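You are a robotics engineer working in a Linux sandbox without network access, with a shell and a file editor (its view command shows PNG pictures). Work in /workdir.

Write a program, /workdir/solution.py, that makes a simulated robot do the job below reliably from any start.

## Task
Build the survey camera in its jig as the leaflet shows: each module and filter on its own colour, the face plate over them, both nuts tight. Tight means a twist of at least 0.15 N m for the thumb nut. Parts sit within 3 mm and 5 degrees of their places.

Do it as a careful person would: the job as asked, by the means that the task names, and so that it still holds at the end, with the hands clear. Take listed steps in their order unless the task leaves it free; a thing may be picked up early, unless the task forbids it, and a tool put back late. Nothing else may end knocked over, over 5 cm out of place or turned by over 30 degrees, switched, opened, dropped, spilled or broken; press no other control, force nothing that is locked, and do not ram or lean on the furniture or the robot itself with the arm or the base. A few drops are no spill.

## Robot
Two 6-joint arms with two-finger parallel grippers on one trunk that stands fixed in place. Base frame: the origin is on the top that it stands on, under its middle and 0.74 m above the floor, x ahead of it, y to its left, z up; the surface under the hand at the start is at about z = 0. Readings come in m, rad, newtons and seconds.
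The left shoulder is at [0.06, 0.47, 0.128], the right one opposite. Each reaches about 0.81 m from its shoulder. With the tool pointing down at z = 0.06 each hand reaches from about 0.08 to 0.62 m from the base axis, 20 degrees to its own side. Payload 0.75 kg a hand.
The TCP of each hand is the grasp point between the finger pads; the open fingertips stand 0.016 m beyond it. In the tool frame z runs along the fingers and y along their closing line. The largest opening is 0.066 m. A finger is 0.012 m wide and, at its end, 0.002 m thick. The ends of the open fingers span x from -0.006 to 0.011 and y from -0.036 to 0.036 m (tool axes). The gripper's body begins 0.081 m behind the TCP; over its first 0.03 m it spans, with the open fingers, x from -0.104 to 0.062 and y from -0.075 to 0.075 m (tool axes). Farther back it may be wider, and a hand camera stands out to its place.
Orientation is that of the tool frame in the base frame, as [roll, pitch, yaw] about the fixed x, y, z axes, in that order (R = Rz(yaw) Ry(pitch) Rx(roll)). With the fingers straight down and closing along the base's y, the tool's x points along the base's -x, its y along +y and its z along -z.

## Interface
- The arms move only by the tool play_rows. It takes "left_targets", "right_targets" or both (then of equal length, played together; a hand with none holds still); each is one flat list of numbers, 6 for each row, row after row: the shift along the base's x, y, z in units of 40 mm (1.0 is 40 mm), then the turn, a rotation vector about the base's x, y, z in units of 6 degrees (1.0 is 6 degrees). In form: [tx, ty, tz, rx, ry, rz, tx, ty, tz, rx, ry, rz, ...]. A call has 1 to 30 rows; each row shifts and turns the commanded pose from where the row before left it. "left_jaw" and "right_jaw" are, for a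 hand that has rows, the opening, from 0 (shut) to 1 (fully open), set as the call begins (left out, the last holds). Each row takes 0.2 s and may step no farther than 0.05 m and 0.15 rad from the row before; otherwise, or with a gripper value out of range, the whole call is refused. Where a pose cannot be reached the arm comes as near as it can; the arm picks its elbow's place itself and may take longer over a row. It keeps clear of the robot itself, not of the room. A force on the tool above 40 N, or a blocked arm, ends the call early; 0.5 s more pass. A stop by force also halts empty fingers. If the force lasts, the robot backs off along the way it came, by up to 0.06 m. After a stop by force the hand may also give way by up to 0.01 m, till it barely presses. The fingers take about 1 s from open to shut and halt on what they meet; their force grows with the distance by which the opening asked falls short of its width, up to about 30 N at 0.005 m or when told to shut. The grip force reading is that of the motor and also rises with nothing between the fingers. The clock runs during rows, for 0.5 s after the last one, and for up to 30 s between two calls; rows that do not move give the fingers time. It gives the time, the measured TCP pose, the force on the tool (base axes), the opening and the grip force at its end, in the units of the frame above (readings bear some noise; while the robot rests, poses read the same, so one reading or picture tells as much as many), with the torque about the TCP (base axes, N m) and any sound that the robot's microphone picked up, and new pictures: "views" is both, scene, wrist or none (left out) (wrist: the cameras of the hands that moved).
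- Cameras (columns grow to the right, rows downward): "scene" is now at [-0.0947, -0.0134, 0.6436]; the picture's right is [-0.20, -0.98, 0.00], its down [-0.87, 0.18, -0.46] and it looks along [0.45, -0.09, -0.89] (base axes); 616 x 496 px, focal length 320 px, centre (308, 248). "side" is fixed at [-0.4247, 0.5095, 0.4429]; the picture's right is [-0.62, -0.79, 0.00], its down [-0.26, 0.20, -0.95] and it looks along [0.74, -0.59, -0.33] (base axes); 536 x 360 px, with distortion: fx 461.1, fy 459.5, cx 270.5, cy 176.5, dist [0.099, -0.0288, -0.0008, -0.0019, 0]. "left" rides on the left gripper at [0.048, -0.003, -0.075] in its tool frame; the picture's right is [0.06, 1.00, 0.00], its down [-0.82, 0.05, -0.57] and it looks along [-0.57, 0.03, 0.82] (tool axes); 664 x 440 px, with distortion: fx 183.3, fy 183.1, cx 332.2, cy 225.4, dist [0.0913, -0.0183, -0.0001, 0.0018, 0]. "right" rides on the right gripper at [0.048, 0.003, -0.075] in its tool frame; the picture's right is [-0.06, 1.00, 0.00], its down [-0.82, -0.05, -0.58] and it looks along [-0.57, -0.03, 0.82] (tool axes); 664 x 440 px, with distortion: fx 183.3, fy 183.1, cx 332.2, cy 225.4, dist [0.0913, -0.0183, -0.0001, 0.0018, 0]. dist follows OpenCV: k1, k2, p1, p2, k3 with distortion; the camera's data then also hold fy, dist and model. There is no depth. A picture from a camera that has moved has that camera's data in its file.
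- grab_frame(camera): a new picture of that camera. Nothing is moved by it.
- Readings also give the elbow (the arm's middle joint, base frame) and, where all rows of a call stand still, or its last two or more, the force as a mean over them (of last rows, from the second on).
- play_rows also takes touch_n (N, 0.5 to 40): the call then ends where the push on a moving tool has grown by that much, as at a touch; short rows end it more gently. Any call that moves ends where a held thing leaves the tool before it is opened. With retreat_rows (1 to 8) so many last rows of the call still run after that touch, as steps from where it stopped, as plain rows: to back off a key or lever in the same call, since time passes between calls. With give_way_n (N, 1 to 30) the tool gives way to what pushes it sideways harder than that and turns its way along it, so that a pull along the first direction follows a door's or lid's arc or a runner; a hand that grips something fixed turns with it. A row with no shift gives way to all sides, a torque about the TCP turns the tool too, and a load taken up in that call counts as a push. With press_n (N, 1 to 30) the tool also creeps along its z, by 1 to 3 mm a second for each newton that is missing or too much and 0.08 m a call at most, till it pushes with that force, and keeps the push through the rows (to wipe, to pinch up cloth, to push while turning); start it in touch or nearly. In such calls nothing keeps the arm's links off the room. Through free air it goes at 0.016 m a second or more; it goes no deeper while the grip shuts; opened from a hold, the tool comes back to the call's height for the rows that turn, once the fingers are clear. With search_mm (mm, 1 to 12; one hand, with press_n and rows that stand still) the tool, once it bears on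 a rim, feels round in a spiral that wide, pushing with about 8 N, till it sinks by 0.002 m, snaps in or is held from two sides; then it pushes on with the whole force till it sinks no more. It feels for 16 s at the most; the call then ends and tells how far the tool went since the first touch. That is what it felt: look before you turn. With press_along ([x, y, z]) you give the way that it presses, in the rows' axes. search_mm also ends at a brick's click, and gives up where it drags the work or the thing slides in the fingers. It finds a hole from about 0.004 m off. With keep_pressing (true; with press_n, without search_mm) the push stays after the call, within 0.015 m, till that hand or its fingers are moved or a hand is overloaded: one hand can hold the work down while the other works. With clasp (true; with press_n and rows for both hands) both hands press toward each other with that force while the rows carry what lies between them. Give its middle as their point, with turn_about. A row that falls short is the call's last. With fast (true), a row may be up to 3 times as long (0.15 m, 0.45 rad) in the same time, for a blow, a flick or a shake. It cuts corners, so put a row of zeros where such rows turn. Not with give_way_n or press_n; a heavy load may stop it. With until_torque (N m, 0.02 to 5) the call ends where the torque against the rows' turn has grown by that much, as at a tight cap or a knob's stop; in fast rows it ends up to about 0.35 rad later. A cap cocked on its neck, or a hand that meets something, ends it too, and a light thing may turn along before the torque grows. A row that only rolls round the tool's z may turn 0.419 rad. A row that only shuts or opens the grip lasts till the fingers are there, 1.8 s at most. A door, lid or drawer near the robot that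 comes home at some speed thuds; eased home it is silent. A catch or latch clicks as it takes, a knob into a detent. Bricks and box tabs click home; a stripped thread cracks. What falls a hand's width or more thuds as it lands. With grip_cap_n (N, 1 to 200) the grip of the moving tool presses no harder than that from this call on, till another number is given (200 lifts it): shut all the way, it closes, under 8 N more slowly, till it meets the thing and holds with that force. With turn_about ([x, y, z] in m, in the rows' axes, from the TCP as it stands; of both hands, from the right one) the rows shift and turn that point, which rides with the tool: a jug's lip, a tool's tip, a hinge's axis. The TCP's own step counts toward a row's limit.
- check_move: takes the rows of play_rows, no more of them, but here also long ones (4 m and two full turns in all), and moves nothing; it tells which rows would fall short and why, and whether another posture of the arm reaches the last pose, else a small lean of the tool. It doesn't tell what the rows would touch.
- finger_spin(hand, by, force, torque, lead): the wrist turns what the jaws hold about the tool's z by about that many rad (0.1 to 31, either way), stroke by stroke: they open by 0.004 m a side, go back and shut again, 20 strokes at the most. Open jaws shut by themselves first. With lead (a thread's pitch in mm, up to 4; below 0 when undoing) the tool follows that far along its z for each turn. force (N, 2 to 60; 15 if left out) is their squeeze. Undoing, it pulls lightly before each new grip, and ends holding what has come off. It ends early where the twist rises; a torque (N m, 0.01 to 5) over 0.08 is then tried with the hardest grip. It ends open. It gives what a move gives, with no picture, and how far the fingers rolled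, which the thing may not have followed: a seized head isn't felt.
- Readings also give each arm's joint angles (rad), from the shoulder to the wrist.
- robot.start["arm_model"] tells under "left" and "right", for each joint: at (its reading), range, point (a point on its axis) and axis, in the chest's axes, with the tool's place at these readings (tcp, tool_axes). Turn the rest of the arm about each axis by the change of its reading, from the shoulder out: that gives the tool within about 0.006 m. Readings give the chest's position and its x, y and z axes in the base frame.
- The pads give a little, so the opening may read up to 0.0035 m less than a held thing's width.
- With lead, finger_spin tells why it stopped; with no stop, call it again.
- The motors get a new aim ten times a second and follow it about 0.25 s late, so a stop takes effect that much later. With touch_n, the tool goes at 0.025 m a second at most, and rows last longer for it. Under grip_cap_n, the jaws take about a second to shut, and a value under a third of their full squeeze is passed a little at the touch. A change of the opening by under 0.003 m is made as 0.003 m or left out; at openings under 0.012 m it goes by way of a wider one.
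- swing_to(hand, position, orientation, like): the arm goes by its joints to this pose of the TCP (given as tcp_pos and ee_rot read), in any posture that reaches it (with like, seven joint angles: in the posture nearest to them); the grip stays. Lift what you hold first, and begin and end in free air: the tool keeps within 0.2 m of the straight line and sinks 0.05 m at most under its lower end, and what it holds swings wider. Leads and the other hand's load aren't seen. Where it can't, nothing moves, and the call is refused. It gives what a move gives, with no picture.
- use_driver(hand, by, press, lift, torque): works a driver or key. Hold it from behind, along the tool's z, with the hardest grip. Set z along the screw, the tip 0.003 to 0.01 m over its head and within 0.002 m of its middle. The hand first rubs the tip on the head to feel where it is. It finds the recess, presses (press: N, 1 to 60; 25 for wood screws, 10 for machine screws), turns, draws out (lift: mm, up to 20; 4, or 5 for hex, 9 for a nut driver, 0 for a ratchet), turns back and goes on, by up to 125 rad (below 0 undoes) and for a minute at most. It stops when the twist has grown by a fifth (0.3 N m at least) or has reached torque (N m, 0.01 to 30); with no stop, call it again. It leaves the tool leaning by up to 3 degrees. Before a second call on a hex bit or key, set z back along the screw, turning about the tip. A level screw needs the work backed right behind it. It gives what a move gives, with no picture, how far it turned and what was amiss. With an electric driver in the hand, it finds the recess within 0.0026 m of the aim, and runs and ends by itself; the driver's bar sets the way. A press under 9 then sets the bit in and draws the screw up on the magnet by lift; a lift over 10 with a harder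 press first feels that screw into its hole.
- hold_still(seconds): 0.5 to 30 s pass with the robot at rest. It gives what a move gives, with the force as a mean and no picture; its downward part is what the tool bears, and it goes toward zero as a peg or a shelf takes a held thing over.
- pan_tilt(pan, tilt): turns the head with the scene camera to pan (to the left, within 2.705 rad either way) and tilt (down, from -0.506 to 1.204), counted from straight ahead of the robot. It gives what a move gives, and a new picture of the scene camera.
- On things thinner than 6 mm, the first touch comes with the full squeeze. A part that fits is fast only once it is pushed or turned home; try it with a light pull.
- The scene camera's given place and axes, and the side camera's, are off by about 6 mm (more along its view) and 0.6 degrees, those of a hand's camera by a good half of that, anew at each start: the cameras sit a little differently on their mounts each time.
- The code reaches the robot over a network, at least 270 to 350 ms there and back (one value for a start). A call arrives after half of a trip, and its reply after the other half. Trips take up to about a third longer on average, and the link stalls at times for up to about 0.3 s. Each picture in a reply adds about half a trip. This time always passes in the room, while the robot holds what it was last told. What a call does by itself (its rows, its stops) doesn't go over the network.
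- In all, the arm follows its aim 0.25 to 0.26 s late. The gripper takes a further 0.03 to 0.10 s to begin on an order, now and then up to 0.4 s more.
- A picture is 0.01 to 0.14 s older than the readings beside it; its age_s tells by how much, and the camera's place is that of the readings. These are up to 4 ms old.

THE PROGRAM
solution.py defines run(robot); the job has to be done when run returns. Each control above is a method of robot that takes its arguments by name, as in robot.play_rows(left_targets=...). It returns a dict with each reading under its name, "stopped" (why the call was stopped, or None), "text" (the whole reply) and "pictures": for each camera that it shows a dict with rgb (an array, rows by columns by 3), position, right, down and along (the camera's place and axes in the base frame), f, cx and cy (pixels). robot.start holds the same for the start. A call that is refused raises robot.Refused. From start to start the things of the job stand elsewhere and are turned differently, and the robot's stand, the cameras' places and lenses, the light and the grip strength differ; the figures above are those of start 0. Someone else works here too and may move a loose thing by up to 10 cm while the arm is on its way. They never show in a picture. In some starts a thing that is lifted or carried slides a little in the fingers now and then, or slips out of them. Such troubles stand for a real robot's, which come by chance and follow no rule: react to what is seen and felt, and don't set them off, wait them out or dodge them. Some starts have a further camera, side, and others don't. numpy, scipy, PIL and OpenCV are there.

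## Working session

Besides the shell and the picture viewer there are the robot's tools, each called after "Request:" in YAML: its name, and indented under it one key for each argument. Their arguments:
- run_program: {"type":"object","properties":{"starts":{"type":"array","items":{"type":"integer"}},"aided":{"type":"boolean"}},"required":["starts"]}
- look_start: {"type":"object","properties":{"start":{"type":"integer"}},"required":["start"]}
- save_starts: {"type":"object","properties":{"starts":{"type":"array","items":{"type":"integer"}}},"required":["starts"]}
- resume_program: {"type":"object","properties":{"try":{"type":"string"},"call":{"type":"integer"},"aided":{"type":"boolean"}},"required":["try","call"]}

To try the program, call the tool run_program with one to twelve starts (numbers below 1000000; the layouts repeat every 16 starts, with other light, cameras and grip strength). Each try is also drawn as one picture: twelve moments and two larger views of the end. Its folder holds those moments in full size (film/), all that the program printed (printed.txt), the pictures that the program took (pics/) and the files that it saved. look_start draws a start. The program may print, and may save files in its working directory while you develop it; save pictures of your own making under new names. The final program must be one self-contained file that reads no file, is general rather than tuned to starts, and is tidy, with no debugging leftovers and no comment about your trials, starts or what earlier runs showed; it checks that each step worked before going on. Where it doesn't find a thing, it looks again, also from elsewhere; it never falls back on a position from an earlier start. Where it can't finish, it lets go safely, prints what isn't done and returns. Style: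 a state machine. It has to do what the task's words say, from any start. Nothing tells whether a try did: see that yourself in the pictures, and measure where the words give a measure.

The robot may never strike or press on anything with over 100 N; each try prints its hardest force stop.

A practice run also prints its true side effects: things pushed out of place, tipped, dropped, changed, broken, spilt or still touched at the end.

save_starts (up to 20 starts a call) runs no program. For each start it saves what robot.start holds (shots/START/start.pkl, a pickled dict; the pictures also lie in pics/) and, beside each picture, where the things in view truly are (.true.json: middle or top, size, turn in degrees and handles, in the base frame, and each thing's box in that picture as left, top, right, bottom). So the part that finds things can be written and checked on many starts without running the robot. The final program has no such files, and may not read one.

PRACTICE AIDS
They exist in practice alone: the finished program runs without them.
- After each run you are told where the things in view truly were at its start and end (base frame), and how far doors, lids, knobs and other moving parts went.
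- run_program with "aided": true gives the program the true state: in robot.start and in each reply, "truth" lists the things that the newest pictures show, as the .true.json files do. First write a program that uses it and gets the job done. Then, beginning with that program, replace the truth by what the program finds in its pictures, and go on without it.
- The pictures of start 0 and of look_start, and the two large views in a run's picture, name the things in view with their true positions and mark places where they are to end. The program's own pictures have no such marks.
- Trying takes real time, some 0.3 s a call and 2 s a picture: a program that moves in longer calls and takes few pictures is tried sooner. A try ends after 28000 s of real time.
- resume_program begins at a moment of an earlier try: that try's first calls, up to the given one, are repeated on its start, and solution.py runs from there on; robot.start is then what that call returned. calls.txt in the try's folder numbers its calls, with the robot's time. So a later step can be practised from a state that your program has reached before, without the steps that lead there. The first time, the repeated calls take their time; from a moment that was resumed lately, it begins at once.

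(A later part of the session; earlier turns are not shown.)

```bash
cd /workdir && cat src/f_arm.py && cat src/c_parts.py && cat dev/trace.py
```

```text
# ----------------------------------------------------------------------------- the arms

JOINTS = [0, 1, 3, 4, 5, 6]          # the readings list a seventh, fixed joint
DOWN = np.diag([-1.0, 1.0, -1.0])
OPENING = 66 * MM
TIP = np.array([3.6, 0, 16]) * MM    # middle of the fingertips' end in the tool frame
PLAY = np.array([2, 18, 4, 1.5, 2.2, 2]) * 1e-3      # half of each joint's friction band, rad
WOUND = 2.85                         # a stroke of the wrist goes from this roll to its opposite
ENCODER = 0.5e-3                     # noise of a joint reading, rad
# Expected size of an arm's errors: joint zeros, sag per metre of lever, its stand, its camera's mount.
ERROR_SIZES = np.r_[[0.04] * 6, [0.025] * 6, [0.012, 0.012, 0.004, 0.005, 0.005, 0.01], [0.004] * 3, [0.007] * 3]


class Halted(Exception):
    """A move could not be made, or ended early."""


def twist_map(lever):
    """Carries a twist about one point over to a point that lies lever away from it."""
    matrix = np.eye(6)
    matrix[:3, 3:] = np.cross(np.eye(3), lever).T
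    return matrix


def finger_edges(view, opening):
    """The outline of the two fingertips, in the tool frame, as the hand's camera sees it."""
    points, normals = [], []
    for side in (-1, 1):
        front = np.array([8.65 * MM, side * opening / 2, TIP[2]])
        back = np.array([-1.45 * MM, side * opening / 2, TIP[2]])
        outer, inner = np.array([0.19, side * 0.485, -1]), np.array([-0.354, side * 0.099, -1])
        lines = ((0.8 * front + 0.2 * back, 0.2 * front + 0.8 * back, -side),
                 (front + side * MM * Y + outer * 3 * MM, front + side * MM * Y + outer * 22 * MM, side),
                 (back + inner * 2 * MM, back + inner * 25 * MM, -side))
        for a, b, sign in lines:
            along = unit(view.pixel(b) - view.pixel(a))
            points.append(np.linspace(a, b, 14))
            normals.append(np.tile(sign * np.array([along[1], -along[0]]), (14, 1)))
    count = 14 * len(points)
    return Edges(np.vstack(points), np.vstack(normals), np.full(count, "black"), np.full(count, ""))


class Chain:
    """The joints of one arm, and its errors as far as they are known."""

    def __init__(self, start, side):
        model = start["arm_model"][side]
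        chest = Pose(start["chest position"], square_up(np.array(start["chest axes"]).T))
        self.rest = np.array(model["at"])[JOINTS]
        self.limits = np.array(model["range"])[JOINTS]
        self.points = chest @ np.array(model["point"])[JOINTS]
        self.axes = unit(np.array(model["axis"])[JOINTS] @ chest.R.T)
        self.tool = chest @ Pose(model["tcp"], square_up(np.array(model["tool_axes"]).T))
        self.shoulder = self.points[1]
        self.errors = np.zeros(len(ERROR_SIZES))

    def nominal(self, q):
        """Tool pose and Jacobian as the robot itself reckons them."""
        link, points, axes = Pose(), [], []
        for point, axis, angle in zip(self.points, self.axes, q - self.rest):
            points.append(link @ point)
            axes.append(link.R @ axis)
            R = turn(axis * angle)
            link = link @ Pose(point - R @ point, R)
        tool = link @ self.tool
        return tool, np.vstack([np.cross(axes, tool.p - np.array(points)).T, np.array(axes).T])

    def actual(self, q):
        """Tool pose and Jacobian with the errors taken in."""
        lever = -self.nominal(q)[1][2]
        tool, jacobian = self.nominal(q + self.errors[:6] + self.errors[6:12] * lever)
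        stand = Pose(self.shoulder).nudged(self.errors[12:18]) @ Pose(-self.shoulder)
        return stand @ tool, jacobian

    @staticmethod
    def solve(forward, target, q):
        """Joint angles that bring forward to target, or None."""
        q = np.array(q, float)
        for _ in range(30):
            tool, jacobian = forward(q)
            miss = tool.twist_to(target)
            if np.abs(miss).max() < 2e-5:
                return q
            change = np.linalg.solve(jacobian.T @ jacobian + 1e-6 * np.eye(6), jacobian.T @ miss)
            q += change * min(1.0, 0.5 / np.abs(change).max())
        return None

    def reach(self, target):
        """Joint angles, elbow up and well inside their ranges, for a true tool pose; or None."""
        wrist = target.p - 0.2 * target.R[:, 2] - self.shoulder
        share = np.linalg.norm(wrist) / 0.606
        if not 0.27 < share < 0.99:
            return None
        heading = np.arctan2(wrist[1], wrist[0])
        bend = 2 * np.arccos(share)
        rise = np.arctan2(wrist[2], np.hypot(*wrist[:2]))
        q = np.array([heading * np.sign(self.axes[0, 2]), 1.37 - rise - bend / 2, bend + 0.2, 0, 1.3, 0])
        guess, jacobian = self.actual(q)
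        q[5] = wrap(guess.yaw - target.yaw) * -np.sign(jacobian[5, 5])
        q = self.solve(self.actual, target, q)
        if q is None:
            return None
        q[5] = wrap(q[5])
        return q if self.allows(q, 0.12) else None

    def allows(self, q, margin):
        inside = np.all(q > self.limits[:, 0] + margin) and np.all(q < self.limits[:, 1] - margin)
        return inside and q[2] > 0.36 + margin and q[4] > 0.18 + margin and abs(q[3]) < 1.42 - margin

    def glide(self, q, target):
        """Joint path along a straight line to target, rolling the way that the wrist allows; or None."""
        end = self.reach(target)
        if end is None:
            return None
        start, jacobian = self.actual(q)
        spin = np.sign(jacobian[5, [0, 5]]) @ (end - q)[[0, 5]]
        rest = turn_of(turn(-Z * spin) @ target.R @ start.R.T)
        spin += rest[2]
        rest = turn_of(turn(-Z * spin) @ target.R @ start.R.T)
        count = int(max(np.linalg.norm(target.p - start.p) / 0.03, (abs(spin) + np.linalg.norm(rest)) / 0.115)) + 1
        path = []
        for share in np.arange(1, count + 1) / count:
            pose = Pose(start.p + (target.p - start.p) * share, turn(Z * spin * share) @ turn(rest * share) @ start.R)
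            last, q = q, self.solve(self.actual, pose, q)
            if q is None or not self.allows(q, 0.02) or np.abs(q - last).max() > 0.5:
                return None
            path.append(q)
        return path


class Friction:
    """How far each joint trails its command: a steady sag, plus or minus the play of its friction."""

    def __init__(self):
        self.state = np.c_[np.zeros(6), PLAY]
        self.spread = np.array([np.diag([8e-3, 0.3 * play]) ** 2 for play in PLAY])

    def lag(self, way):
        return self.state[:, 0] + way * self.state[:, 1]

    def learn(self, way, went, lag):
        self.spread[:, 0, 0] += min(6e-3, 0.3e-3 + 0.02 * np.linalg.norm(went[:5])) ** 2
        self.spread[:, 1, 1] += (0.03 * PLAY) ** 2
        surprise = lag - self.lag(way)
        for j in np.flatnonzero((way * went > 1.5e-3) | (way * surprise > 0)):
            slope = np.array([1, way[j]])
            noise = min(5e-3, 1e-3 + 0.015 * abs(went[j]))
            gain = self.spread[j] @ slope / (slope @ self.spread[j] @ slope + noise ** 2)
            self.state[j] += gain * surprise[j]
            self.spread[j] -= np.outer(gain, slope @ self.spread[j])
        self.state = np.c_[np.clip(self.state[:, 0], -0.06, 0.06), np.clip(self.state[:, 1], 0.2 * PLAY, 2.5 * PLAY)]


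class Arm:
    """One arm: its readings, its camera, and moves that allow for the friction of its joints."""

    def __init__(self, robot, side):
        self.robot, self.side = robot, side
        self.chain = Chain(robot.start, side)
        self.read(robot.start)
        self.aim = self.q.copy()                 # the joints' command
        self.friction = Friction()
        self.sense = np.sign(self.chain.nominal(self.q)[1][5, 5])      # the wrists mirror each other
        given = View(robot.start["pictures"].get(side) or robot.grab_frame(camera=side)["pictures"][side])
        self.given_mount = self.chain.nominal(self.q)[0].inv @ given.pose
        self.sightings = []                      # (joints, camera pose, information) from the housing
        self.finger_fit = None

    # readings and calibration

    def read(self, reply):
        self.reply = reply
        q = np.array(reply[self.side + "_joint angles"])[JOINTS]
        told = Pose(reply[self.side + "_tcp_pos"], Rotation.from_euler("xyz", reply[self.side + "_ee_rot"]).as_matrix())
        tool, jacobian = self.chain.nominal(q)
        weight = np.array([3.0] * 3 + [1.0] * 3)
        scaled = jacobian * weight[:, None]
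        self.q = q + np.linalg.solve(scaled.T @ scaled + 0.3 * np.eye(6), scaled.T @ (weight * tool.twist_to(told)))
        self.width = reply[self.side + "_grip_width"]
        self.twist = reply[self.side + "_torque"][2]

    @property
    def tool(self):
        return self.chain.actual(self.q)[0]

    @property
    def stroke(self):
        """How far the wrist can still turn clockwise."""
        return WOUND + self.sense * self.aim[5]

    @property
    def mount(self):
        return self.given_mount.nudged(self.chain.errors[18:])

    @property
    def fingers(self):
        return finger_shape(self.width), self.tool

    def look(self):
        self.play([self.aim], views="wrist")
        return View(self.reply["pictures"][self.side], self.tool @ self.mount)

    def sight_fingers(self, pictures):
        """Finds where the camera sits on the hand from pictures of the open fingers."""
        view = View(self.reply["pictures"][self.side], self.mount)
        view.rgb = np.median(pictures, 0).astype(np.float32)
        edges = finger_edges(view, self.width)
        start = slide_search(view, edges, Pose(), 10 * MM, stride=MM)[0]
        found = fit(view, edges, start, [0.005] * 3 + [0.01] * 3, prior=Pose(), reaches=(6, 4, 3, 2, 1.5))
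        if found.share > 0.6:
            carry = np.linalg.inv(twist_map(view.pose.p - found.pose.p))
            self.finger_fit = (found.pose.inv @ view.pose, carry.T @ found.information @ carry)
        return found.share > 0.6

    def sight_housing(self, view, found, housing):
        """Takes a fit of the housing as a measurement of the camera's pose."""
        camera = housing @ found.pose.inv @ view.pose
        carry = np.linalg.inv(twist_map(view.pose.p - found.pose.p))
        self.sightings.append((self.q.copy(), camera, carry.T @ found.information @ carry))
        self.calibrate()

    def calibrate(self):
        chain = self.chain
        for _ in range(3):
            normal = np.diag(ERROR_SIZES ** -2.0)
            pull = -normal @ chain.errors
            for q, seen, information in self.sightings:
                tool, jacobian = chain.actual(q)
                camera = tool @ self.mount
                joints = twist_map(camera.p - tool.p) @ jacobian
                slopes = np.hstack([joints, joints * -jacobian[2], twist_map(camera.p - chain.shoulder),
                                    np.kron(np.eye(2), tool.R)])
                scatter = joints @ joints.T * (1.5 * ENCODER) ** 2 + np.diag([0.1 * MM] * 3 + [1e-3] * 3) ** 2
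                weight = information @ np.linalg.inv(np.eye(6) + scatter @ information)
                normal += slopes.T @ weight @ slopes
                pull += slopes.T @ weight @ camera.twist_to(seen)
            if self.finger_fit:
                seen, information = self.finger_fit
                normal[18:, 18:] += information
                pull[18:] += information @ self.mount.twist_to(seen)
            chain.errors = chain.errors + np.linalg.solve(normal, pull)

    # moves

    def play(self, aims, jaw=None, **options):
        """Runs the joints' command through a list of aims, one row each."""
        poses = [self.chain.nominal(q)[0] for q in [self.aim, *aims]]
        scale = np.array([0.04] * 3 + [6 * DEG] * 3)
        rows = [a.twist_to(b) / scale for a, b in zip(poses, poses[1:])]
        if jaw is not None:
            options[self.side + "_jaw"] = float(np.clip(jaw / OPENING, 0, 1))
        for first in range(0, len(rows), 30):
            options[self.side + "_targets"] = np.ravel(rows[first:first + 30]).tolist()
            self.read(self.robot.play_rows(**options))
            if self.reply["stopped"]:
                self.aim = self.q + self.friction.lag(0)
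                raise Halted(self.reply["stopped"])
            self.aim = np.array(aims[first:first + 30][-1])

    def grip(self, jaw):
        self.play([self.aim] * 2, jaw)

    def roll(self, angle, step, **options):
        """Turns the last joint alone, counter-clockwise as seen from above."""
        count = max(1, int(np.ceil(abs(angle) / step - 1e-6)))
        self.play([self.aim + np.eye(6)[5] * self.sense * angle * (k + 1) / count for k in range(count)], **options)

    def unwind(self, step=0.4):
        self.roll(2 * WOUND - self.stroke, step)

    def wind(self, angle, step):
        """Turns what the fingers hold clockwise; True if the twist rose and ended the turn."""
        try:
            self.roll(-angle, step, until_torque=0.1)
        except Halted as stop:
            if "torque" not in str(stop):
                raise
            return True
        return False

    def anchor(self):
        """Makes the robot's command and the aim kept here agree again."""
        pose = self.chain.nominal(self.aim)[0]
        self.read(self.robot.swing_to(hand=self.side, position=pose.p.tolist(), like=np.insert(self.q, 2, 0).tolist(),
                                      orientation=Rotation.from_matrix(pose.R).as_euler("xyz").tolist()))

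    def follow(self, path, jaw=None, learn=True):
        """Leads the joints along a path of wanted readings, each pulled through its friction band."""
        before, aims, last = self.q.copy(), [], self.aim
        way = np.zeros(6)
        for a, b in zip([before, *path], path):
            way = np.where(np.abs(b - a) > 0.4e-3, np.sign(b - a), way)
            goal = b + self.friction.lag(way)
            step = self.chain.nominal(last)[0].twist_to(self.chain.nominal(goal)[0])
            count = int(np.ceil(max(np.linalg.norm(step[:3]) / 0.035, np.linalg.norm(step[3:]) / 0.13, 1e-6)))
            aims += [last + (goal - last) * (k + 1) / count for k in range(count)]
            last = goal
        self.play(aims + [last] * 3 + [path[-1] + self.friction.lag(0)], jaw)
        if np.abs(self.q - path[-1]).max() > 0.07:
            self.aim = self.q + self.friction.lag(0)
            raise Halted("the arm fell short")
        if learn:
            self.friction.learn(way, self.q - before, last - self.q)

    def line(self, target, jaw=None, gently=False):
        """A straight move of the tool to a true pose; a gentle one is slow and may end in touch."""
        start, path, q = self.tool, [], self.q
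        twist = start.twist_to(target)
        count = int(np.ceil(max(np.linalg.norm(twist[:3]) / (0.003 if gently else 0.02), np.linalg.norm(twist[3:]) / 0.12, 1e-6)))
        for k in range(count):
            q = Chain.solve(self.chain.actual, start.nudged(twist * (k + 1) / count), q)
            if q is None:
                raise Halted("out of reach")
            path.append(q)
        self.follow(path, jaw, learn=not gently)

    def press(self, depth):
        """Lowers the tool by the shoulder alone, which pushes straight down on what it meets."""
        step = -np.eye(6)[1] * depth / self.chain.actual(self.q)[1][2, 1]
        self.follow([self.q + step * share for share in np.linspace(0, 1, int(depth / (3 * MM)) + 2)[1:]], learn=False)

    def settle(self, target, tolerance, point=TIP, tries=4):
        """Corrects the tool until a point that rides with it is at its place."""
        for _ in range(tries):
            tool = self.tool
            miss = target @ point - tool @ point
            if max(np.hypot(*miss[:2]), abs(miss[2]) / 2, np.linalg.norm(tool.twist_to(target)[3:]) * 0.04) < tolerance:
                return
            self.line(target)

# ----------------------------------------------------------------------------- the things of the job

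COLOURS = ("red", "green", "blue", "purple")
CORNERS = ((1, 1), (1, -1), (-1, 1), (-1, -1))
PITCH = 25 * MM            # pockets lie this far from the housing's middle, along both axes
STUD = 68 * MM             # and the studs this far along its y
RIM = 28.5 * MM            # heights above the table
FLOOR = 16 * MM
POST_TOP = 45.6 * MM
STUD_TOP = 55 * MM
BODY = 26 * MM             # height of a module without its lens barrel
BARREL_TOP = 36.8 * MM
SHEET = 2.8 * MM           # thickness of the face plate
SEAT = FLOOR + 0.5 * MM    # underside of a seated module
LEAFLET_WIDTH = 0.42
LEAFLET_LEAN = 20 * DEG
LEAFLET = [block("skip", 0.15, LEAFLET_WIDTH, 0, 0.285, 0.075)]
JIG = [block("white", 136 * MM, 178 * MM, 0, 8 * MM),
       *(block("skip", 34 * MM, 34 * MM, 8 * MM, 18 * MM, i * 42 * MM, j * 42 * MM) for i, j in CORNERS)]
MAST = [disc("skip", 0.1, 0, 0.02), disc("skip", 0.07, 0, 0.7)]
ARM_BASE = [disc("skip", 0.19, 0, 0.17)]
TABLE = [block("skip", 2, 2, -0.1, 0)]


def housing_shape(frames):
    shape = [block("white", 100 * MM, 100 * MM, 8 * MM, RIM)]
    for (i, j), colour in zip(CORNERS, frames):
        shape.append(block(colour, 39.85 * MM, 39.85 * MM, RIM, RIM + FILM, i * PITCH, j * PITCH))
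        shape.append(block("hole", 31.3 * MM, 31.3 * MM, FLOOR, RIM + 2 * FILM, i * PITCH, j * PITCH))
    for side in (-1, 1):
        shape.append(disc("white", 14 * MM, 8 * MM, POST_TOP, 0, side * STUD))
        shape.append(disc("skip", 5 * MM, POST_TOP, STUD_TOP, 0, side * STUD))
    return shape


def module_shape(colour):
    screws = [disc("white", 3 * MM, BODY, BODY + FILM, i * 11.95 * MM, j * 11.95 * MM) for i, j in CORNERS]
    return [block(colour, 29.2 * MM, 29.2 * MM, 0, BODY), disc("black", 15.6 * MM, BODY, BARREL_TOP), *screws]


def filter_shape(colour):
    return [disc(colour, 28.7 * MM, 0, 2 * MM), disc(colour, 21.85 * MM, 2 * MM, 15.7 * MM),
            disc(colour, 17.9 * MM, 15.7 * MM, 18.3 * MM), disc("line", 15.85 * MM, 18.3 * MM, 18.3 * MM)]


def plate_shape(paint="black"):
    shape = [block(paint, 156 * MM, 92.3 * MM, 0, SHEET), block(paint, 14 * MM, 14 * MM, SHEET, 25 * MM),
             disc("red", 10.8 * MM, 25 * MM, 25 * MM + FILM)]
    shape += [disc("hole", 23.65 * MM, -FILM, SHEET + FILM, i * PITCH, j * PITCH) for i, j in CORNERS]
    return shape + [disc("hole", 5.6 * MM, -FILM, SHEET + FILM, i * STUD, 0) for i in (-1, 1)]


def nut_shape(paint="gold"):
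    """Only its top has a colour of its own; the sides mirror what is around."""
    return [disc(paint, 23.3 * MM, 20.7 * MM, 21.1 * MM), disc("skip", 23.2 * MM, 9.3 * MM, 20.7 * MM),
            disc("skip", 14 * MM, 0, 9.3 * MM), disc("black", 5.1 * MM, -FILM, 0),
            disc("black", 5.1 * MM, 21.1 * MM, 21.1 * MM + FILM)]


# width: what the jaws read on it; opening, release: the jaws before taking it and after letting it go;
# tips: the fingertips' height over its underside; pad: the point of the tool that is put on its axis;
# top: where the gripped stretch ends; period: the turn after which it looks the same (small if round);
# entry: how far above its seat it first meets the work; sunk: below this the work leads it home;
# waist: the height on its axis at which it is taken when it has fallen.
Kind = namedtuple("Kind", "name shape width opening release tips pad top period entry sunk waist")
PAD = (3.3 * MM, 0, 11 * MM)
MODULE = Kind("camera module", module_shape, width=28.7 * MM, opening=47 * MM, release=38 * MM, tips=8 * MM, pad=PAD,
              top=BODY, period=90 * DEG, entry=RIM - SEAT, sunk=9 * MM, waist=14 * MM)
FILTER = Kind("lens filter", filter_shape, width=20.7 * MM, opening=42 * MM, release=32 * MM, tips=5 * MM, pad=PAD,
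              top=15.7 * MM, period=15 * DEG, entry=BARREL_TOP - BODY, sunk=6 * MM, waist=10.5 * MM)
PLATE = Kind("face plate", plate_shape, width=15 * MM, opening=34 * MM, release=24 * MM, tips=6 * MM, pad=PAD,
             top=25 * MM, period=180 * DEG, entry=15.5 * MM, sunk=5.5 * MM, waist=15 * MM)
NUT = Kind("thumb nut", nut_shape, width=22.5 * MM, opening=41 * MM, release=32 * MM, tips=3 * MM,
           pad=(0.5 * MM, 0, 4 * MM), top=21.2 * MM, period=15 * DEG, entry=0, sunk=0, waist=15 * MM)


def finger_shape(opening):
    """The two fingers in the tool frame, a little generous; edges that they hide are left out."""
    shape = []
    for back in np.arange(0, 64, 8) * MM:
        far = back + 8 * MM
        x0, x1 = -2.5 * MM - 0.36 * far, 9.7 * MM + 0.2 * far
        y0, y1 = opening / 2 - 0.5 * MM + 0.09 * back, opening / 2 + 3 * MM + 0.5 * far
        for side in (-1, 1):
            shape.append(block("skip", x1 - x0, y1 - y0, 16 * MM - far, 16.5 * MM - back, (x0 + x1) / 2, side * (y0 + y1) / 2))
    return shape


def hand_points(opening):
    """Points on the outside of the fingers, and on that of the gripper's body, in the tool frame."""
    fingers = [(x, side * y, 16 * MM - back)
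               for back in np.array([0, 4, 8, 13, 19, 26, 35, 45, 60, 78]) * MM for side in (-1, 1)
               for x in np.linspace(-1.5 * MM - 0.35 * back, 8.7 * MM + 0.2 * back, 3)
               for y in (opening / 2 + 0.1 * back, opening / 2 + 2.5 * MM + 0.5 * min(back, 0.06))]
    body = [(x, y, z) for z in (-0.081, -0.111, -0.15) for x in np.linspace(-0.104, 0.062, 7) for y in np.linspace(-0.075, 0.075, 7)]
    camera = [(x, y, -0.062) for x in (0.034, 0.064) for y in (-0.016, 0.016)]
    return np.array(fingers), np.array(body + camera)


def clearance(points, scene):
    """How far points stay from a list of (shape, pose); below zero where they are inside."""
    least = 1.0
    for shape, pose in scene:
        own = pose.inv @ points
        apart = np.min([distance(s, own) for s in shape if s.paint != "hole" and s.z1 - s.z0 > 2 * FILM], 0)
        least = min(least, np.max([apart] + [-distance(s, own) for s in shape if s.paint == "hole"], 0).min())
    return least


# ---- development tracing (not part of the final program)
import pickle, inspect as _inspect, time as _time, traceback as _tb
np.set_printoptions(precision=3, suppress=True, linewidth=200)
LOG = []; JOB = [None]; PIC = {}
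def say(*a): print(*a, file=open('say.txt', 'a'))
def r1(x, k=1000): return np.round(np.asarray(x)*k, 1)
def _tr(reply, part):
    if not part or not reply.get('truth'): return ''
    name = part.kind.name if part.kind in (PLATE, NUT) else str(part)
    return [(r1(t['centre']).astype(int).tolist(), t.get('yaw'), t.get('tilt')) for t in reply['truth'] if t['name'] == name]
def _pp(p): return None if p is None else (p.p.copy(), p.R.copy())
def _sc(others): return [([tuple(s) for s in sh], _pp(p)) for sh, p in others]
_fit, _slide, _play, _look, _settle = fit, slide_search, Arm.play, Arm.look, Arm.settle
def _name(shape): return 'fingers' if isinstance(shape, Edges) else ({4: 'filter', 6: 'module', 9: 'plate', 13: 'housing'}[len(shape)] if shape[0].paint != 'gold' else 'nut')+':'+shape[0].paint[:3]
def fit(view, shape, pose, spread, others=(), prior=None, **k):
    f = _fit(view, shape, pose, spread, others, prior, **k); who = _inspect.stack()[1].function
    say(f'     fit {who} {_name(shape)} {f.share:.2f} {f.count} d', r1(pose.twist_to(f.pose)), 'at', r1(f.pose.p), 'lean', round(f.pose.lean/DEG, 1))
    if not isinstance(shape, Edges): LOG.append(dict(tag='fit', who=who, pic=PIC.get('n'), shape=[tuple(s) for s in shape], pose=_pp(pose), spread=spread, others=_sc(others), prior=_pp(prior), k=k, found=_pp(f.pose), share=f.share, count=f.count))
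    return f
def slide_search(view, shape, pose, radius, *a, **k):
    p, s = _slide(view, shape, pose, radius, *a, **k); say(f'     slide {_name(shape)} {s:.2f}', r1(pose.twist_to(p))[[0, 1, 2, 5]]); return p, s
def play(self, aims, jaw=None, **o):
    try: _play(self, aims, jaw, **o)
    finally:
        r = self.reply; h = self.side; who = [f.function for f in _inspect.stack()[1:4]]
        if r['stopped'] or 'grip' in who or 'roll' in who or [x for x in r['text'].split('\n') if x and not x.startswith(('left_', 'right_', 'left joints', 'right joints', 'chest', 'head', 'time'))]:
            say(f"   {who[0]} t={r['time']} w={r[h+'_grip_width']*1000:.1f} g={r[h+'_grip_force']} tz={r[h+'_torque'][2]} q5={self.q[5]:.3f} lag5={(self.aim-self.q)[5]*1000:.0f}", r['stopped'] or '',
                [x for x in r['text'].split('\n') if not x.startswith(('left_', 'right_', 'left joints', 'right joints', 'chest', 'head', 'time', 'stopped')) and x] or '')
def look(self):
    v = _look(self); r = self.reply; j = JOB[0]; PIC['n'] = PIC.get('n', -1)+1
    LOG.append(dict(tag='look', n=PIC['n'], call=CALLS[0], side=self.side, tool=_pp(self.tool), cam=_pp(v.pose), q=self.q.copy(), aim=self.aim.copy(), width=self.width, time=r['time'], truth=r.get('truth'), state=PIC.get('state'), part=str(j.part), held=_pp(j.held),
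                    picture={k: x for k, x in r['pictures'][self.side].items() if k != 'rgb'}))
    say(f"   look#{PIC['n']} c{CALLS[0]} t={r['time']} w={self.width*1000:.1f} tool", r1(self.tool.p), 'truth', _tr(r, j.part)); return v
Arm.play, Arm.look = play, look
_offset = Job.offset
def offset(self):
    o = _offset(self)
    if PIC.get('said') != PIC['n']: say('     offset', r1(o.p), 'lean', round(o.lean/DEG, 1), 'held', r1(self.held.p))
    PIC['said'] = PIC['n']; return o
Job.offset = offset
def _wrap(name):
    f = getattr(Job, name)
    def g(self):
        PIC['state'] = name
        say(f'{name.upper()} {self.part} {self.arm.side} c{CALLS[0]} t={self.arm.reply["time"]} cpu={_time.process_time():.0f}', self.trouble); self.trouble = self.trouble if name == 'give_up' else ''
        LOG.append(dict(tag='state', name=name, call=CALLS[0], snap=_snap(self)))
        if name == 'calibrate': LOG.append(dict(tag='bare', bare=self.bench.bare))
        if name in ('choose', 'give_up'): pickle.dump(LOG, open('log.pkl', 'wb'))
        return f(self)
    g.__name__ = name; setattr(Job, name, g)
def _snap(j):
    b = j.bench
    return dict(arms=[dict(aim=a.aim.copy(), q=a.q.copy(), errors=a.chain.errors.copy(), fs=a.friction.state.copy(), fp=a.friction.spread.copy(), mount=_pp(a.given_mount)) for a in j.arms], arm=j.arms.index(j.arm), part=j.part and b.parts.index(j.part), held=_pp(j.held), goal=_pp(j.goal), turned=j.turned, pulls=list(j.pulls),
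                home=_pp(b.home), housing=_pp(b.housing), frames=b.frames, leaflet=_pp(b.leaflet), parts=[(_pp(p.pose), p.rough, _pp(p.place)) for p in b.parts])
for _n, _f in list(vars(Job).items()):
    if _n in 'begin survey calibrate choose approach search grasp carry put_down seat inspect start_thread regrip screw tighten recover finish give_up examine retrieve'.split(): _wrap(_n)
_hpose, _hloc, _rescue = Hunt.pose, Hunt.locate, Bench.rescue
def hpose(self, centre):
    p = _hpose(self, centre)
    say('     hunt', None if p is None else (r1(p @ (Z*self.points[:, 2].max()/2)), 'lean', round(p.lean/DEG), 'clear', r1(clearance(p @ self.points, self.supports)), np.round(self.merit(p))))
    LOG.append(dict(tag='hunt', pics=list(range(PIC['n']-len(self.surveys)+1, PIC['n']+1)), part=str(JOB[0].part), known=_sc(self.known), centre=centre, found=_pp(p))); return p
def hloc(self, near, radius):
    c, v = _hloc(self, near, radius); say('     locate', r1(near), r1(c), round(v, 2))
    LOG.append(dict(tag='locate', pics=list(range(PIC['n']-len(self.surveys)+1, PIC['n']+1)), part=str(JOB[0].part), known=_sc(self.known), near=near, centre=c)); return c, v
def rescue(self, part, opening):
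    p = _rescue(self, part, opening); say('     rescue', round(p.cost, 1), p.arm and (p.arm.side, r1(p.tool.p), 'tilt', round(np.arccos(-p.tool.R[2, 2])/DEG), 'to axis', round(np.arccos(-p.tool.R[:, 2] @ part.pose.R[:, 2])/DEG))); return p
Hunt.pose, Hunt.locate, Bench.rescue = hpose, hloc, rescue
CALLS = [0]
class _Robot:
    def __init__(self, r): self.r = r; self.start = r.start; self.Refused = r.Refused
    def __getattr__(self, n):
        def call(**k):
            out = getattr(self.r, n)(**k); CALLS[0] += 1
            if n == 'pan_tilt': LOG.append(dict(tag='scene', call=CALLS[0], truth=out.get('truth'), picture={k: x for k, x in out['pictures']['scene'].items() if k != 'rgb'}))
            return out
        return call
def run(robot):
    try:
        JOB[0] = Job(_Robot(robot)); LOG.append(dict(tag='start', start={k: v for k, v in robot.start.items() if k != 'pictures'})); JOB[0].run(JOB[0].begin)
    except Exception: say(_tb.format_exc()); raise
    finally:
        if JOB[0]: print('visits to trouble states:', dict(Counter(e['name'] for e in LOG if e['tag'] == 'state' and e['name'] in ('search', 'put_down', 'recover', 'retrieve'))))
        pickle.dump(LOG, open('log.pkl', 'wb'))
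```

```bash
cd /workdir && sed -n 180,200p runs/038_start105/calls.txt | cut -c1-400; ls runs/038_start105 | head -20; cat dev/summ.py; cat dev/nuts.py
```

```text
180 415.8 s play_rows
181 416.9 s play_rows
182 419.2 s play_rows
183 421.5 s play_rows
184 422.6 s play_rows
185 426.5 s play_rows
186 427.6 s play_rows
187 430.1 s play_rows
188 432.4 s play_rows
189 433.5 s play_rows
190 435.9 s play_rows
191 437.8 s play_rows
192 439.1 s play_rows
193 440.5 s play_rows
194 443.0 s play_rows
195 444.1 s swing_to
196 448.4 s play_rows
197 449.7 s pan_tilt
198 458.6 s play_rows
199 459.6 s play_rows
200 460.7 s play_rows
calls.txt
film
film.png
log.pkl
pics
printed.txt
say.txt
solution.py
import sys,glob,re
from collections import Counter
for pat in sys.argv[1:]:
  for d in sorted(glob.glob(f'/workdir/runs/{pat}*')):
    try: T=open(d+'/say.txt').read().split('\n')
    except: continue
    st=[l.split()[0] for l in T if l[:1].isupper() and l.split()[0].isupper()]
    ab=dict(BEGIN='',SURVEY='',CALIBRATE='cal ',CHOOSE=' |',APPROACH='a',GRASP='g',CARRY='c',SEAT='s',INSPECT='i',PUT_DOWN='P',SEARCH='?',RECOVER='!',START_THREAD='t',SCREW='w',REGRIP='',TIGHTEN='T',FINISH=' DONE',GIVE_UP=' GAVE UP',RETRIEVE='U',EXAMINE='e')
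    t=re.findall(r't=([\d.]+)',' '.join(T))
    print(d.split('/')[-1],''.join(ab.get(s,s) for s in st),t[-1] if t else '','CRASH' if any('Traceback' in l for l in T) else '')
"""how far past its seat each nut was turned (aided runs)"""
import sys,glob,pickle,numpy as np
for pat in sys.argv[1:]:
  for d in sorted(glob.glob(f'/workdir/runs/{pat}*')):
    try: L=pickle.load(open(d+'/log.pkl','rb'))
    except Exception: continue
    out=[];cur=None;state=None
    for e in L:
        if e['tag']=='state':
            state=e['name']
            if state=='choose':
                if cur: cur['pulls']=e['snap'].get('pulls')
                cur=None
            if state=='start_thread' and cur is None: cur=dict(y=[],g=None); out.append(cur)
            if cur: cur['turned']=e['snap']['turned']; cur['pulls']=e['snap'].get('pulls')
        if e['tag']=='look' and cur is not None and e['truth']:
            T=[t for t in e['truth'] if t['name']=='thumb nut' and np.linalg.norm(np.array(t['centre'][:2])-e['tool'][0][:2])<.02]
            if not T: continue
            if state=='start_thread': cur['y0']=T[0]['yaw']; cur['y']=[]
            elif 'y0' in cur and T[0]['centre'][2]<.0608: cur['y'].append(round((cur['y0']-T[0]['yaw']+180)%360-180))
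    print(d.split('/')[-1],' | '.join(f"past {c['y']} turned {c['turned']:.1f} pulls {np.round(c['pulls'] or [],2).tolist()}" for c in out))
```

```bash
cd /workdir && grep -n -B22 -A22 "RECOVER" runs/038_start105/say.txt | cut -c1-260; cat runs/038_start105/printed.txt; cat src/g_bench.py
```

```text
264-     fit sight_held filter:gre 0.93 50 d [ 0.  -0.  -0.1  0.8  5.1  0. ] at [318.4  -7.8  56. ] lean 0.5
265-     fit sight_work housing:whi 0.87 283 d [ 0.3 -0.1 -0.1 -0.2 -0.9 -1.7] at [294.5  16.6   0.2] lean 0.1
266-     offset [ 0.9 -0.4 13.4] lean 0.4 held [ 3.5 -0.2 21.6]
267-   look#58 c181 t=416.9 w=20.6 tool [322.4  -9.9  65.7] truth [([313, -5, 54], -136.0, 0)]
268-     fit sight_held filter:gre 0.96 52 d [ 0.1  0.1  0.   3.9 -6.5 -0. ] at [319.4  -7.8  44. ] lean 0.6
269-     fit sight_work housing:whi 0.97 263 d [-0.1 -0.  -0.   0.4 -0.5  1. ] at [294.4  16.6   0.1] lean 0.1
270-     offset [-0.3 -0.3  1.4] lean 0.6 held [ 3.5 -0.  21.6]
271-   grip t=419.2 w=31.6 g=0.0 tz=0.03 q5=1.576 lag5=4  
272-INSPECT green lens filter right c183 t=421.5 cpu=34 
273-   look#59 c184 t=422.6 w=31.6 tool [322.5  -9.8 108.4] truth [([313, -5, 52], -136.0, 0)]
274-     fit sight_work housing:whi 0.99 342 d [-0.1  0.2 -0.  -0.8  1.2  0.8] at [294.3  16.7   0.1] lean 0.1
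275-     fit inspect filter:gre 1.00 43 d [ 0.2  0.4 -0.   9.7 -9.  -0. ] at [319.4  -7.6  42.5] lean 0.7
276-CHOOSE green lens filter right c184 t=422.6 cpu=35 
277-APPROACH purple lens filter right c184 t=422.6 cpu=35 
278-   look#60 c186 t=427.6 w=41.6 tool [ 279.5 -111.2  110.6] truth [([273, -106, 9], 5.0, 0)]
279-     slide filter:pur 0.51 [0. 0. 0. 0.]
280-     fit sight_loose filter:pur 0.98 89 d [-0.3 -0.5 -0.1  7.8  9.6  0.3] at [ 279.  -109.1    0.1] lean 0.7
281-GRASP purple lens filter right c186 t=427.6 cpu=35 
282-   look#61 c189 t=433.5 w=41.6 tool [ 280.6 -112.9   62.2] truth [([273, -106, 9], 5.0, 0)]
283-     slide filter:pur 0.58 [0. 0. 0. 0.]
284-     fit sight_loose filter:pur 0.97 89 d [ 0.4 -0.2  0.   1.7  3.5  0. ] at [ 279.4 -109.3    0.2] lean 0.2
285-   follow t=439.1 w=41.9 g=0.5 tz=0.03 q5=2.054 lag5=10 stopped in row 3 (right hand): the force on the tool passed its limit at 50 N (the readings are from after the stop); the commanded pose is now the measured one ['stops so far: 1, the hardest at 50 N'
286:RECOVER purple lens filter right c192 t=439.1 cpu=36 stopped in row 3 (right hand): the force on the tool passed its limit at 50 N (the readings are from after the stop); the commanded pose is now the measured one
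287-   grip t=440.5 w=51.9 g=0.1 tz=0.04 q5=2.053 lag5=12  ['stops so far: 1, the hardest at 50 N']
288-   follow t=443.0 w=51.9 g=0.0 tz=0.02 q5=2.047 lag5=16  ['stops so far: 1, the hardest at 50 N']
289-SEARCH purple lens filter right c195 t=444.1 cpu=36 
290-   follow t=448.4 w=51.9 g=0.1 tz=0.03 q5=0.021 lag5=-6  ['stops so far: 1, the hardest at 50 N']
291-EXAMINE purple lens filter right c197 t=448.4 cpu=37 
292-   follow t=459.6 w=65.9 g=0.1 tz=-0.05 q5=-2.119 lag5=-0  ['stops so far: 1, the hardest at 50 N']
293-   look t=460.7 w=65.9 g=0.2 tz=-0.02 q5=-2.119 lag5=-0  ['stops so far: 1, the hardest at 50 N']
294-   look#62 c200 t=460.7 w=65.9 tool [ 300.  -124.1   94.4] truth [([247, -117, 9], -2.0, 0)]
295-   follow t=463.6 w=65.9 g=0.0 tz=-0.02 q5=-2.120 lag5=-0  ['stops so far: 1, the hardest at 50 N']
296-   follow t=469.0 w=65.9 g=0.2 tz=-0.02 q5=-0.002 lag5=0  ['stops so far: 1, the hardest at 50 N']
297-   look t=470.0 w=65.9 g=0.0 tz=0.0 q5=-0.002 lag5=0  ['stops so far: 1, the hardest at 50 N']
298-   look#63 c203 t=470.0 w=65.9 tool [ 227.7 -163.5  109.2] truth [([247, -117, 9], -2.0, 0)]
299-   follow t=476.4 w=65.9 g=0.0 tz=0.0 q5=2.108 lag5=2  ['stops so far: 1, the hardest at 50 N']
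300-   look t=477.5 w=65.9 g=0.0 tz=0.0 q5=2.108 lag5=2  ['stops so far: 1, the hardest at 50 N']
301-   look#64 c205 t=477.5 w=65.9 tool [218.7 -79.9 103.8] truth [([247, -117, 9], -2.0, 0)]
302-     locate [ 249.6 -119.5   10.5] [ 252.2 -120.1    9.6] 0.94
303-     hunt (array([ 252.2, -120.1,    9.6]), 'lean', 1, 'clear', np.float64(0.1), array([1012., 1061.]))
304-APPROACH purple lens filter right c205 t=477.5 cpu=44 
305-   follow t=484.4 w=41.9 g=0.0 tz=0.03 q5=2.332 lag5=1  ['stops so far: 1, the hardest at 50 N']
306-   look t=485.4 w=41.9 g=0.0 tz=0.01 q5=2.332 lag5=1  ['stops so far: 1, the hardest at 50 N']
307-   look#65 c207 t=485.4 w=41.9 tool [ 254.2 -122.5  110.9] truth [([247, -117, 9], -2.0, 0)]
308-     slide filter:pur 0.56 [0. 0. 0. 0.]
The survey camera is built and both nuts are tight.
visits to trouble states: {'recover': 1, 'search': 1, 'put_down': 1}


# ----------------------------------------------------------------------------- what is where, and how to get at it

TRAVEL = 0.108                       # height of the TCP on its way
TILTS = np.array([0, 12, -12, 24, -24, 34]) * DEG
MOST_TILT = 50 * DEG
Stance = namedtuple("Stance", "cost tool")
Plan = namedtuple("Plan", "cost arm tool")


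def stance(x, y, z, yaw=0.0, tilt=0.0):
    """A tool pose with the fingers down, tilted away from the camera's side."""
    return Pose((x, y, z), turn(Z * yaw) @ turn(-Y * tilt) @ DOWN)


def upright(tool):
    return stance(*tool.p, tool.yaw - np.pi)


def raised(tool):
    return Pose((*tool.p[:2], TRAVEL), tool.R)


def twins(kind, pose):
    """All poses in which a part looks the same."""
    return [pose @ Pose.flat(0, 0, 0, yaw) for yaw in np.arange(0, 2 * np.pi - 0.01, kind.period)]


def grasps(kind, tilt):
    """Tool poses in the frame of an upright part, apart from its symmetry."""
    for yaw in (0, np.pi / 2) if kind is PLATE else (0,):
        R = stance(0, 0, 0, yaw, tilt).R
        lowest = min((R @ (TIP + X * side * 5 * MM - kind.pad))[2] for side in (-1, 1))
        yield Pose(Z * (kind.tips - lowest) - R @ kind.pad, R)


def landings(shape, held):
    """Tool poses over a spot at which a held part just touches it: upright, or leaning to spare the tool's tilt."""
    tool = held.inv
    tilt = np.arccos(np.clip(-tool.R[2, 2], -1, 1))
    for kept in np.arange(min(tilt, MOST_TILT), min(tilt, 15 * DEG) - 1e-6, -7 * DEG):
        lean = Pose(R=turn(unit(np.cross(Z, tool.R[:, 2])) * (tilt - kept)))
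        yield (lean @ tool).moved(-Z * (lean @ wire(shape, Z, 3 * MM)[0])[:, 2].min())


def odd_grasps(kind, pose):
    """Tool poses, each with its cost, for a part that lies any way up; those from its top's side are cheaper."""
    axis = pose.R[:, 2]
    lines = [turn(axis * yaw) @ pose.R[:, 1] for yaw in np.arange(4) * 90 * DEG]
    if kind.period < 30 * DEG:
        level = unit(np.cross(Z, axis + 1e-6 * X))
        lines = [turn(axis * yaw) @ level for yaw in np.arange(12) * 30 * DEG]
    for line, tilt, lift, outward in itertools.product(lines, np.arange(-48, 49, 8) * DEG, np.arange(0, 10, 3) * MM, (0, 0.7)):
        fingers = turn(line * tilt) @ unit(line * line[2] - Z)
        R = np.c_[np.cross(line, fingers), line, fingers]
        left_over = max(0, np.arccos(np.clip(-fingers @ axis, -1, 1)) - MOST_TILT + 5 * DEG)
        if abs(line[2]) < 0.7 and left_over < 115 * DEG:
            cost = left_over / (6 * DEG) + abs(tilt) / (16 * DEG) + lift / (3 * MM) + 6 * abs(line[2]) + 10 * outward
            height = kind.waist + outward * (kind.top - kind.waist)
            yield Stance(cost, Pose(pose @ (Z * height) + Z * lift - R @ PAD, R))


class Part:
    """A part of the camera. Its pose is None while it is lost, and rough until a hand's camera has seen it."""

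    def __init__(self, kind, paint):
        self.kind, self.paint, self.shape = kind, paint, kind.shape(paint)
        self.pose, self.rough = None, True
        self.place = None                        # pose in the housing's frame, once it is built in
        self.put_off = False                     # it waits for the others of its kind, which may be in the way

    def __str__(self):
        return f"{self.paint} {self.kind.name}"


class Bench:
    """The things on the table, and the ways in which the arms can work among them."""

    def __init__(self, arms):
        self.arms = arms
        self.parts = [Part(kind, colour) for kind in (MODULE, FILTER) for colour in COLOURS]
        self.parts += [Part(PLATE, "black"), Part(NUT, "gold"), Part(NUT, "gold")]
        self.home = self.housing = self.frames = self.leaflet = self.bare = None
        self.shunned = []                        # tool poses at which something did not work

    # the state of the table

    def loose(self, kind=None):
        return [part for part in self.parts if part.place is None and kind in (None, part.kind)]

    def built(self, kind=None):
        return [part for part in self.parts if part.place is not None and kind in (None, part.kind)]

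    def work(self, but=None):
        """The housing and what is built into it, as (shape, pose)."""
        inside = [(part.shape, self.housing @ part.place) for part in self.built() if part is not but]
        return [(housing_shape(self.frames), self.housing), *inside]

    def fixtures(self):
        tall = [(MAST, Pose())] + [(ARM_BASE, Pose.flat(*arm.chain.shoulder[:2])) for arm in self.arms]
        return tall + ([(LEAFLET, self.leaflet @ Pose(R=turn(Y * LEAFLET_LEAN)))] if self.leaflet else [])

    def around(self, point, but=None, radius=0.2):
        """The low things near a point."""
        things = [(part.shape, part.pose) for part in self.loose() if part.pose and part is not but]
        things += [(JIG, self.home), *self.work(but)]
        return [(shape, pose) for shape, pose in things if np.linalg.norm((pose.p - point)[:2]) < radius]

    def seat(self, part, near=-Y):
        """Where a part belongs, in the housing's frame; for a nut, the tip of the nearest free stud."""
        if part.kind is MODULE:
            return Pose.flat(*PITCH * np.array(CORNERS[self.frames.index(part.paint)]), SEAT)
        if part.kind is FILTER:
            return Pose(self.module_under(part).place.p + Z * BODY)
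        if part.kind is PLATE:
            return Pose.flat(0, 0, POST_TOP, np.pi / 2)
        studs = [Pose.flat(0, side * STUD, STUD_TOP) for side in (-1, 1)]
        free = [stud for stud in studs if all(stud.p[1] * nut.place.p[1] < 0 for nut in self.built(NUT))]
        return min(free, key=lambda stud: np.linalg.norm((self.housing @ stud).p - near))

    def module_under(self, part):
        return next(module for module in self.built(MODULE) if module.paint == part.paint)

    def take_stock(self, survey):
        """Notes the things that a survey shows; parts that are still where they were keep their poses."""
        if self.home is None:
            self.home, self.frames = survey.housing() or (None, None)
            self.housing = self.home
            if self.home is None:
                return
        self.leaflet = self.leaflet or survey.leaflet()
        known = [(JIG + [block("", 0.106, 0.106, 0, RIM + 3 * MM)], self.home), *self.work()]
        spots = np.dstack([GROUND, np.zeros(GROUND.shape[:2])])
        allowed = within_work(GROUND) & ~footprint(JIG, (self.home.inv @ spots)[..., :2])
        if self.leaflet:
            sheet = [block("", 0.3, LEAFLET_WIDTH + 0.02, 0, 2 * MM, 0.15)]
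            known.append((sheet, self.leaflet))
            allowed &= ~footprint(sheet, (self.leaflet.inv @ spots)[..., :2])
        if self.bare is None:
            self.bare = allowed & (survey.from_above(survey.strange, 0, 1) < 0.6)
        for plate in self.loose(PLATE):
            self.match([plate], [survey.plate(allowed)])
            known += [(plate.shape, plate.pose)] if plate.pose else []
        patches = {paint: survey.patches(paint, known) for paint in (*COLOURS, "gold")}
        patches["gold"] = [patch for patch in patches["gold"]
                           if all(np.linalg.norm(patch.place - red.place) > 20 * MM for red in patches["red"])]
        for paint, found in patches.items():
            parts = [part for part in self.loose() if part.paint == paint]
            self.match(parts, [Pose(patch.place) for patch in sorted(found[:len(parts)], key=lambda patch: patch.dark)])

    @staticmethod
    def match(parts, poses):
        poses, strays = [pose for pose in poses if pose], []
        for part in parts:
            near = [pose for pose in poses if part.pose and np.linalg.norm((pose.p - part.pose.p)[:2]) < 30 * MM]
            if near:
                poses.remove(min(near, key=lambda pose: np.linalg.norm(pose.p - part.pose.p)))
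            else:
                strays.append(part)
        for part, pose in zip(sorted(strays, key=lambda part: part.pose is not None), poses):
            part.pose, part.rough = pose, True

    def free_spots(self, kind, near, but):
        """Flat poses on bare table with room for a part and the fingers, the nearest first."""
        size = 0.095 if kind is PLATE else 0.04
        room = ndimage.distance_transform_edt(self.bare) * CELL
        spots = np.array([(*spot, 0.01) for spot in GROUND[::5, ::5][room[::5, ::5] > size]]).reshape(-1, 3)
        tried = []
        for spot in spots[np.argsort(np.linalg.norm(spots[:, :2] - near[:2], axis=1))]:
            if all(np.linalg.norm(spot - other) > 0.04 for other in tried):
                if clearance(spot[None], self.around(spot, but) + self.fixtures()) > size:
                    tried.append(spot)
                    yield Pose.flat(*spot[:2])

    # planning

    def rate(self, arm, tool, opening, low):
        """The cost of coming down to a tool pose; infinite where it is out of reach or has no room."""
        postures = [arm.chain.reach(tool)]
        postures.append(None if postures[0] is None else arm.chain.reach(raised(tool)))
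        if postures[1] is None:
            return np.inf
        fingers, body = hand_points(opening)
        tall = min(clearance(pose @ np.vstack([fingers, body]), self.fixtures()) for pose in (tool, raised(tool)))
        room = min(tall - 6 * MM, clearance(tool @ fingers, low), clearance(tool @ body, [*low, (TABLE, Pose())]) - 6 * MM)
        if room < 2 * MM:
            return np.inf
        cramped = max(0, 1 - room / (16 * MM)) * 4
        stretched = sum(max(0, 0.95 - q[2]) + max(0, 0.7 - q[4]) + max(0, abs(q[3]) - 0.5) for q in postures) * 2
        wound = max(0, abs(postures[0][5]) - 2.5) * 2
        shunned = sum(np.linalg.norm(tool.p - other.p) < 0.04 and abs(wrap(tool.yaw - other.yaw)) < 40 * DEG for other in self.shunned)
        return cramped + stretched + wound + 0.1 * abs(postures[0][5] - arm.q[5]) + 2 * shunned

    def best_stance(self, arm, part, pose, grasp, in_work=False):
        """The best way for an arm to hold a part at a pose, be it on the table or in the work."""
        low = [] if in_work else self.around(pose.p, part)
        best = Stance(np.inf, None)
        spans = {other: np.linalg.norm(pose.p - other.chain.shoulder) for other in self.arms}
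        if in_work and part.kind is NUT and spans[arm] > min(spans.values()) + 0.03:
            return best                          # a stretched arm is too unsteady to start a thread
        for twin in twins(part.kind, pose)[::1 + (part.kind.period < 30 * DEG)]:
            tool = twin @ grasp
            cost = self.rate(arm, tool, part.kind.opening, low)
            if in_work:
                cost += 0.3 * unit((tool.p - self.housing.p)[:2]) @ tool.R[:2, 0]
            if cost < best.cost:
                best = Stance(cost, tool)
        return best

    def cheapest(self, part, pose, goals, in_work, current):
        """The best arm and grasp that take a part from a pose to one of some goals."""
        best = Plan(np.inf, None, None)
        for tilt in TILTS[:1] if part.kind is NUT and in_work else TILTS:
            for arm in sorted(self.arms, key=lambda arm: arm is not current):
                for grasp in grasps(part.kind, tilt):
                    cost = abs(tilt) / (12 * DEG) + 0.5 * (tilt < 0) + 0.7 * (arm is not current)
                    if cost < best.cost:
                        pick = self.best_stance(arm, part, pose, grasp)
                        cost += pick.cost
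                    if cost < best.cost:
                        cost += min((self.best_stance(arm, part, goal, grasp, in_work).cost for goal in goals), default=np.inf)
                    if cost < best.cost:
                        best = Plan(cost, arm, pick.tool)
        return best

    def way_stations(self, part, near, count):
        """Free spots on the table from which a part can go straight to its seat."""
        seat = [self.housing @ self.seat(part)]
        spots = itertools.islice(self.free_spots(part.kind, near, part), 30)
        return itertools.islice((spot for spot in spots if self.cheapest(part, spot, seat, True, None).cost < 4), count)

    def plan(self, part, current):
        """How to pick a part up: for its seat, or else for a spot from which the other arm takes it on."""
        direct = self.cheapest(part, part.pose, [self.housing @ self.seat(part)], True, current)
        if direct.cost < 6:
            return direct
        relay = self.cheapest(part, part.pose, list(self.way_stations(part, self.housing.p * (0.6, 0, 0), 4)), False, current)
        return relay if relay.cost + 4 < direct.cost else direct

    def rescue(self, part, opening):
        """How to pick up a part that has fallen over, or on top of something."""
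        low, best = self.around(part.pose.p, part) + [(TABLE, Pose((0, 0, -MM)))], Plan(np.inf, None, None)
        for grasp in sorted(odd_grasps(part.kind, part.pose), key=lambda grasp: grasp.cost):
            for arm in self.arms:
                if grasp.cost < best.cost:
                    cost = grasp.cost + self.rate(arm, grasp.tool, opening, low)
                    best = Plan(cost, arm, grasp.tool) if cost < best.cost else best
        return best

    def outlooks(self, arm, place):
        """Tool poses from which a hand's camera sees a place from three sides."""
        away = place - arm.chain.shoulder
        found = []
        for yaw in np.arctan2(away[1], away[0]) + np.array([115, 0, -115, 60, -60, 180]) * DEG:
            tools = (stance(*(place - turn(Z * yaw) @ X * back)[:2], max(TRAVEL, place[2] + 0.08), yaw) for back in (0.05, 0.09, 0.13))
            found += itertools.islice((tool for tool in tools if self.rate(arm, tool, OPENING, []) < np.inf), 1)
        return found[:3]

    def vantages(self, arm):
        """Tool poses from which a hand's camera sees the housing from several sides."""
        away = unit((self.home.p - arm.chain.shoulder) * (1, 1, 0))
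        side = np.sign(arm.chain.shoulder[1])
        for swing, tilt in ((-95, 0), (-25, 0), (10, 22), (50, 0), (105, 0)):
            yaw = np.arctan2(away[1], away[0]) + side * swing * DEG
            ahead = turn(Z * yaw) @ X * (0.025 if tilt == 0 else -0.02)
            tools = (stance(*(self.home.p + ahead - away * back)[:2], TRAVEL, yaw, tilt * DEG) for back in np.arange(0, 0.2, 0.02))
            yield from itertools.islice((tool for tool in tools if self.rate(arm, tool, OPENING, []) < 1.5), 1)

    def route(self, arm, target, load):
        """A joint path to a tool pose that keeps the hand and its load off the tall things; or None."""
        points = np.vstack([*hand_points(OPENING), load])
        start, fixtures = arm.tool, self.fixtures()
        wanted = min(25 * MM, *(clearance(pose @ points, fixtures) - 3 * MM for pose in (start, target)))
        side = np.sign(arm.chain.shoulder[1])
        hubs = [np.array([x, side * y, TRAVEL]) for x, y in ((0.26, 0.2), (0.26, 0.08), (0.3, 0.35), (0.18, 0.2))]
        hubs.sort(key=lambda hub: np.linalg.norm(hub - start.p) + np.linalg.norm(hub - target.p))
        choices = [[]] + [[Pose(hub, R) for R in turns] for turns in ([start.R, target.R], [start.R], [target.R]) for hub in hubs]
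        best = (0, None)
        for stops in choices:
            path = [arm.q]
            for stop in [*stops, target]:
                leg = path and arm.chain.glide(path[-1], stop)
                path = leg and path + leg
            room = min(clearance(arm.chain.actual(q)[0] @ points, fixtures) for q in path) if path else -1
            if room > best[0]:
                best = (room, path[1:])
            if path and room >= wanted:
                return path[1:]
        return best[1]
```

```bash
cd /workdir && cat > solution.py <<'EOF'
def run(robot):
    s = robot.start
    print(s["time"], s["right_tcp_pos"], s["right_wrist_force"])
    r = robot.grab_frame(camera="right")
    print([(t["name"], t["centre"], t.get("yaw"), t.get("tilt")) for t in r["truth"] if "purple" in t["name"]])
EOF
cat dev/rec.sh
```

```text
#!/bin/bash
# condensed story of recoveries
awk '/DROP|^RETRIEVE|rescue|hunt|locate|^RECOVER|^GIVE_UP|^PUT_DOWN/ {print prev_look; prev_look=""; print} /^EXAMINE/{ex=1} /^(APPROACH|RETRIEVE|INSPECT|REGRIP|SEARCH)/{ex=0} /look#/ && ex {prev_look=$0}' /workdir/runs/$1*/say.txt | grep -v '^$' | sed -E 's/ cpu=[0-9]+//; s/ w=[0-9.]+ tool \[[^]]*\]//; s/array//g; s/ +/ /g' | cut -c1-170 | grep -v "RECOVER.*dropped"
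```

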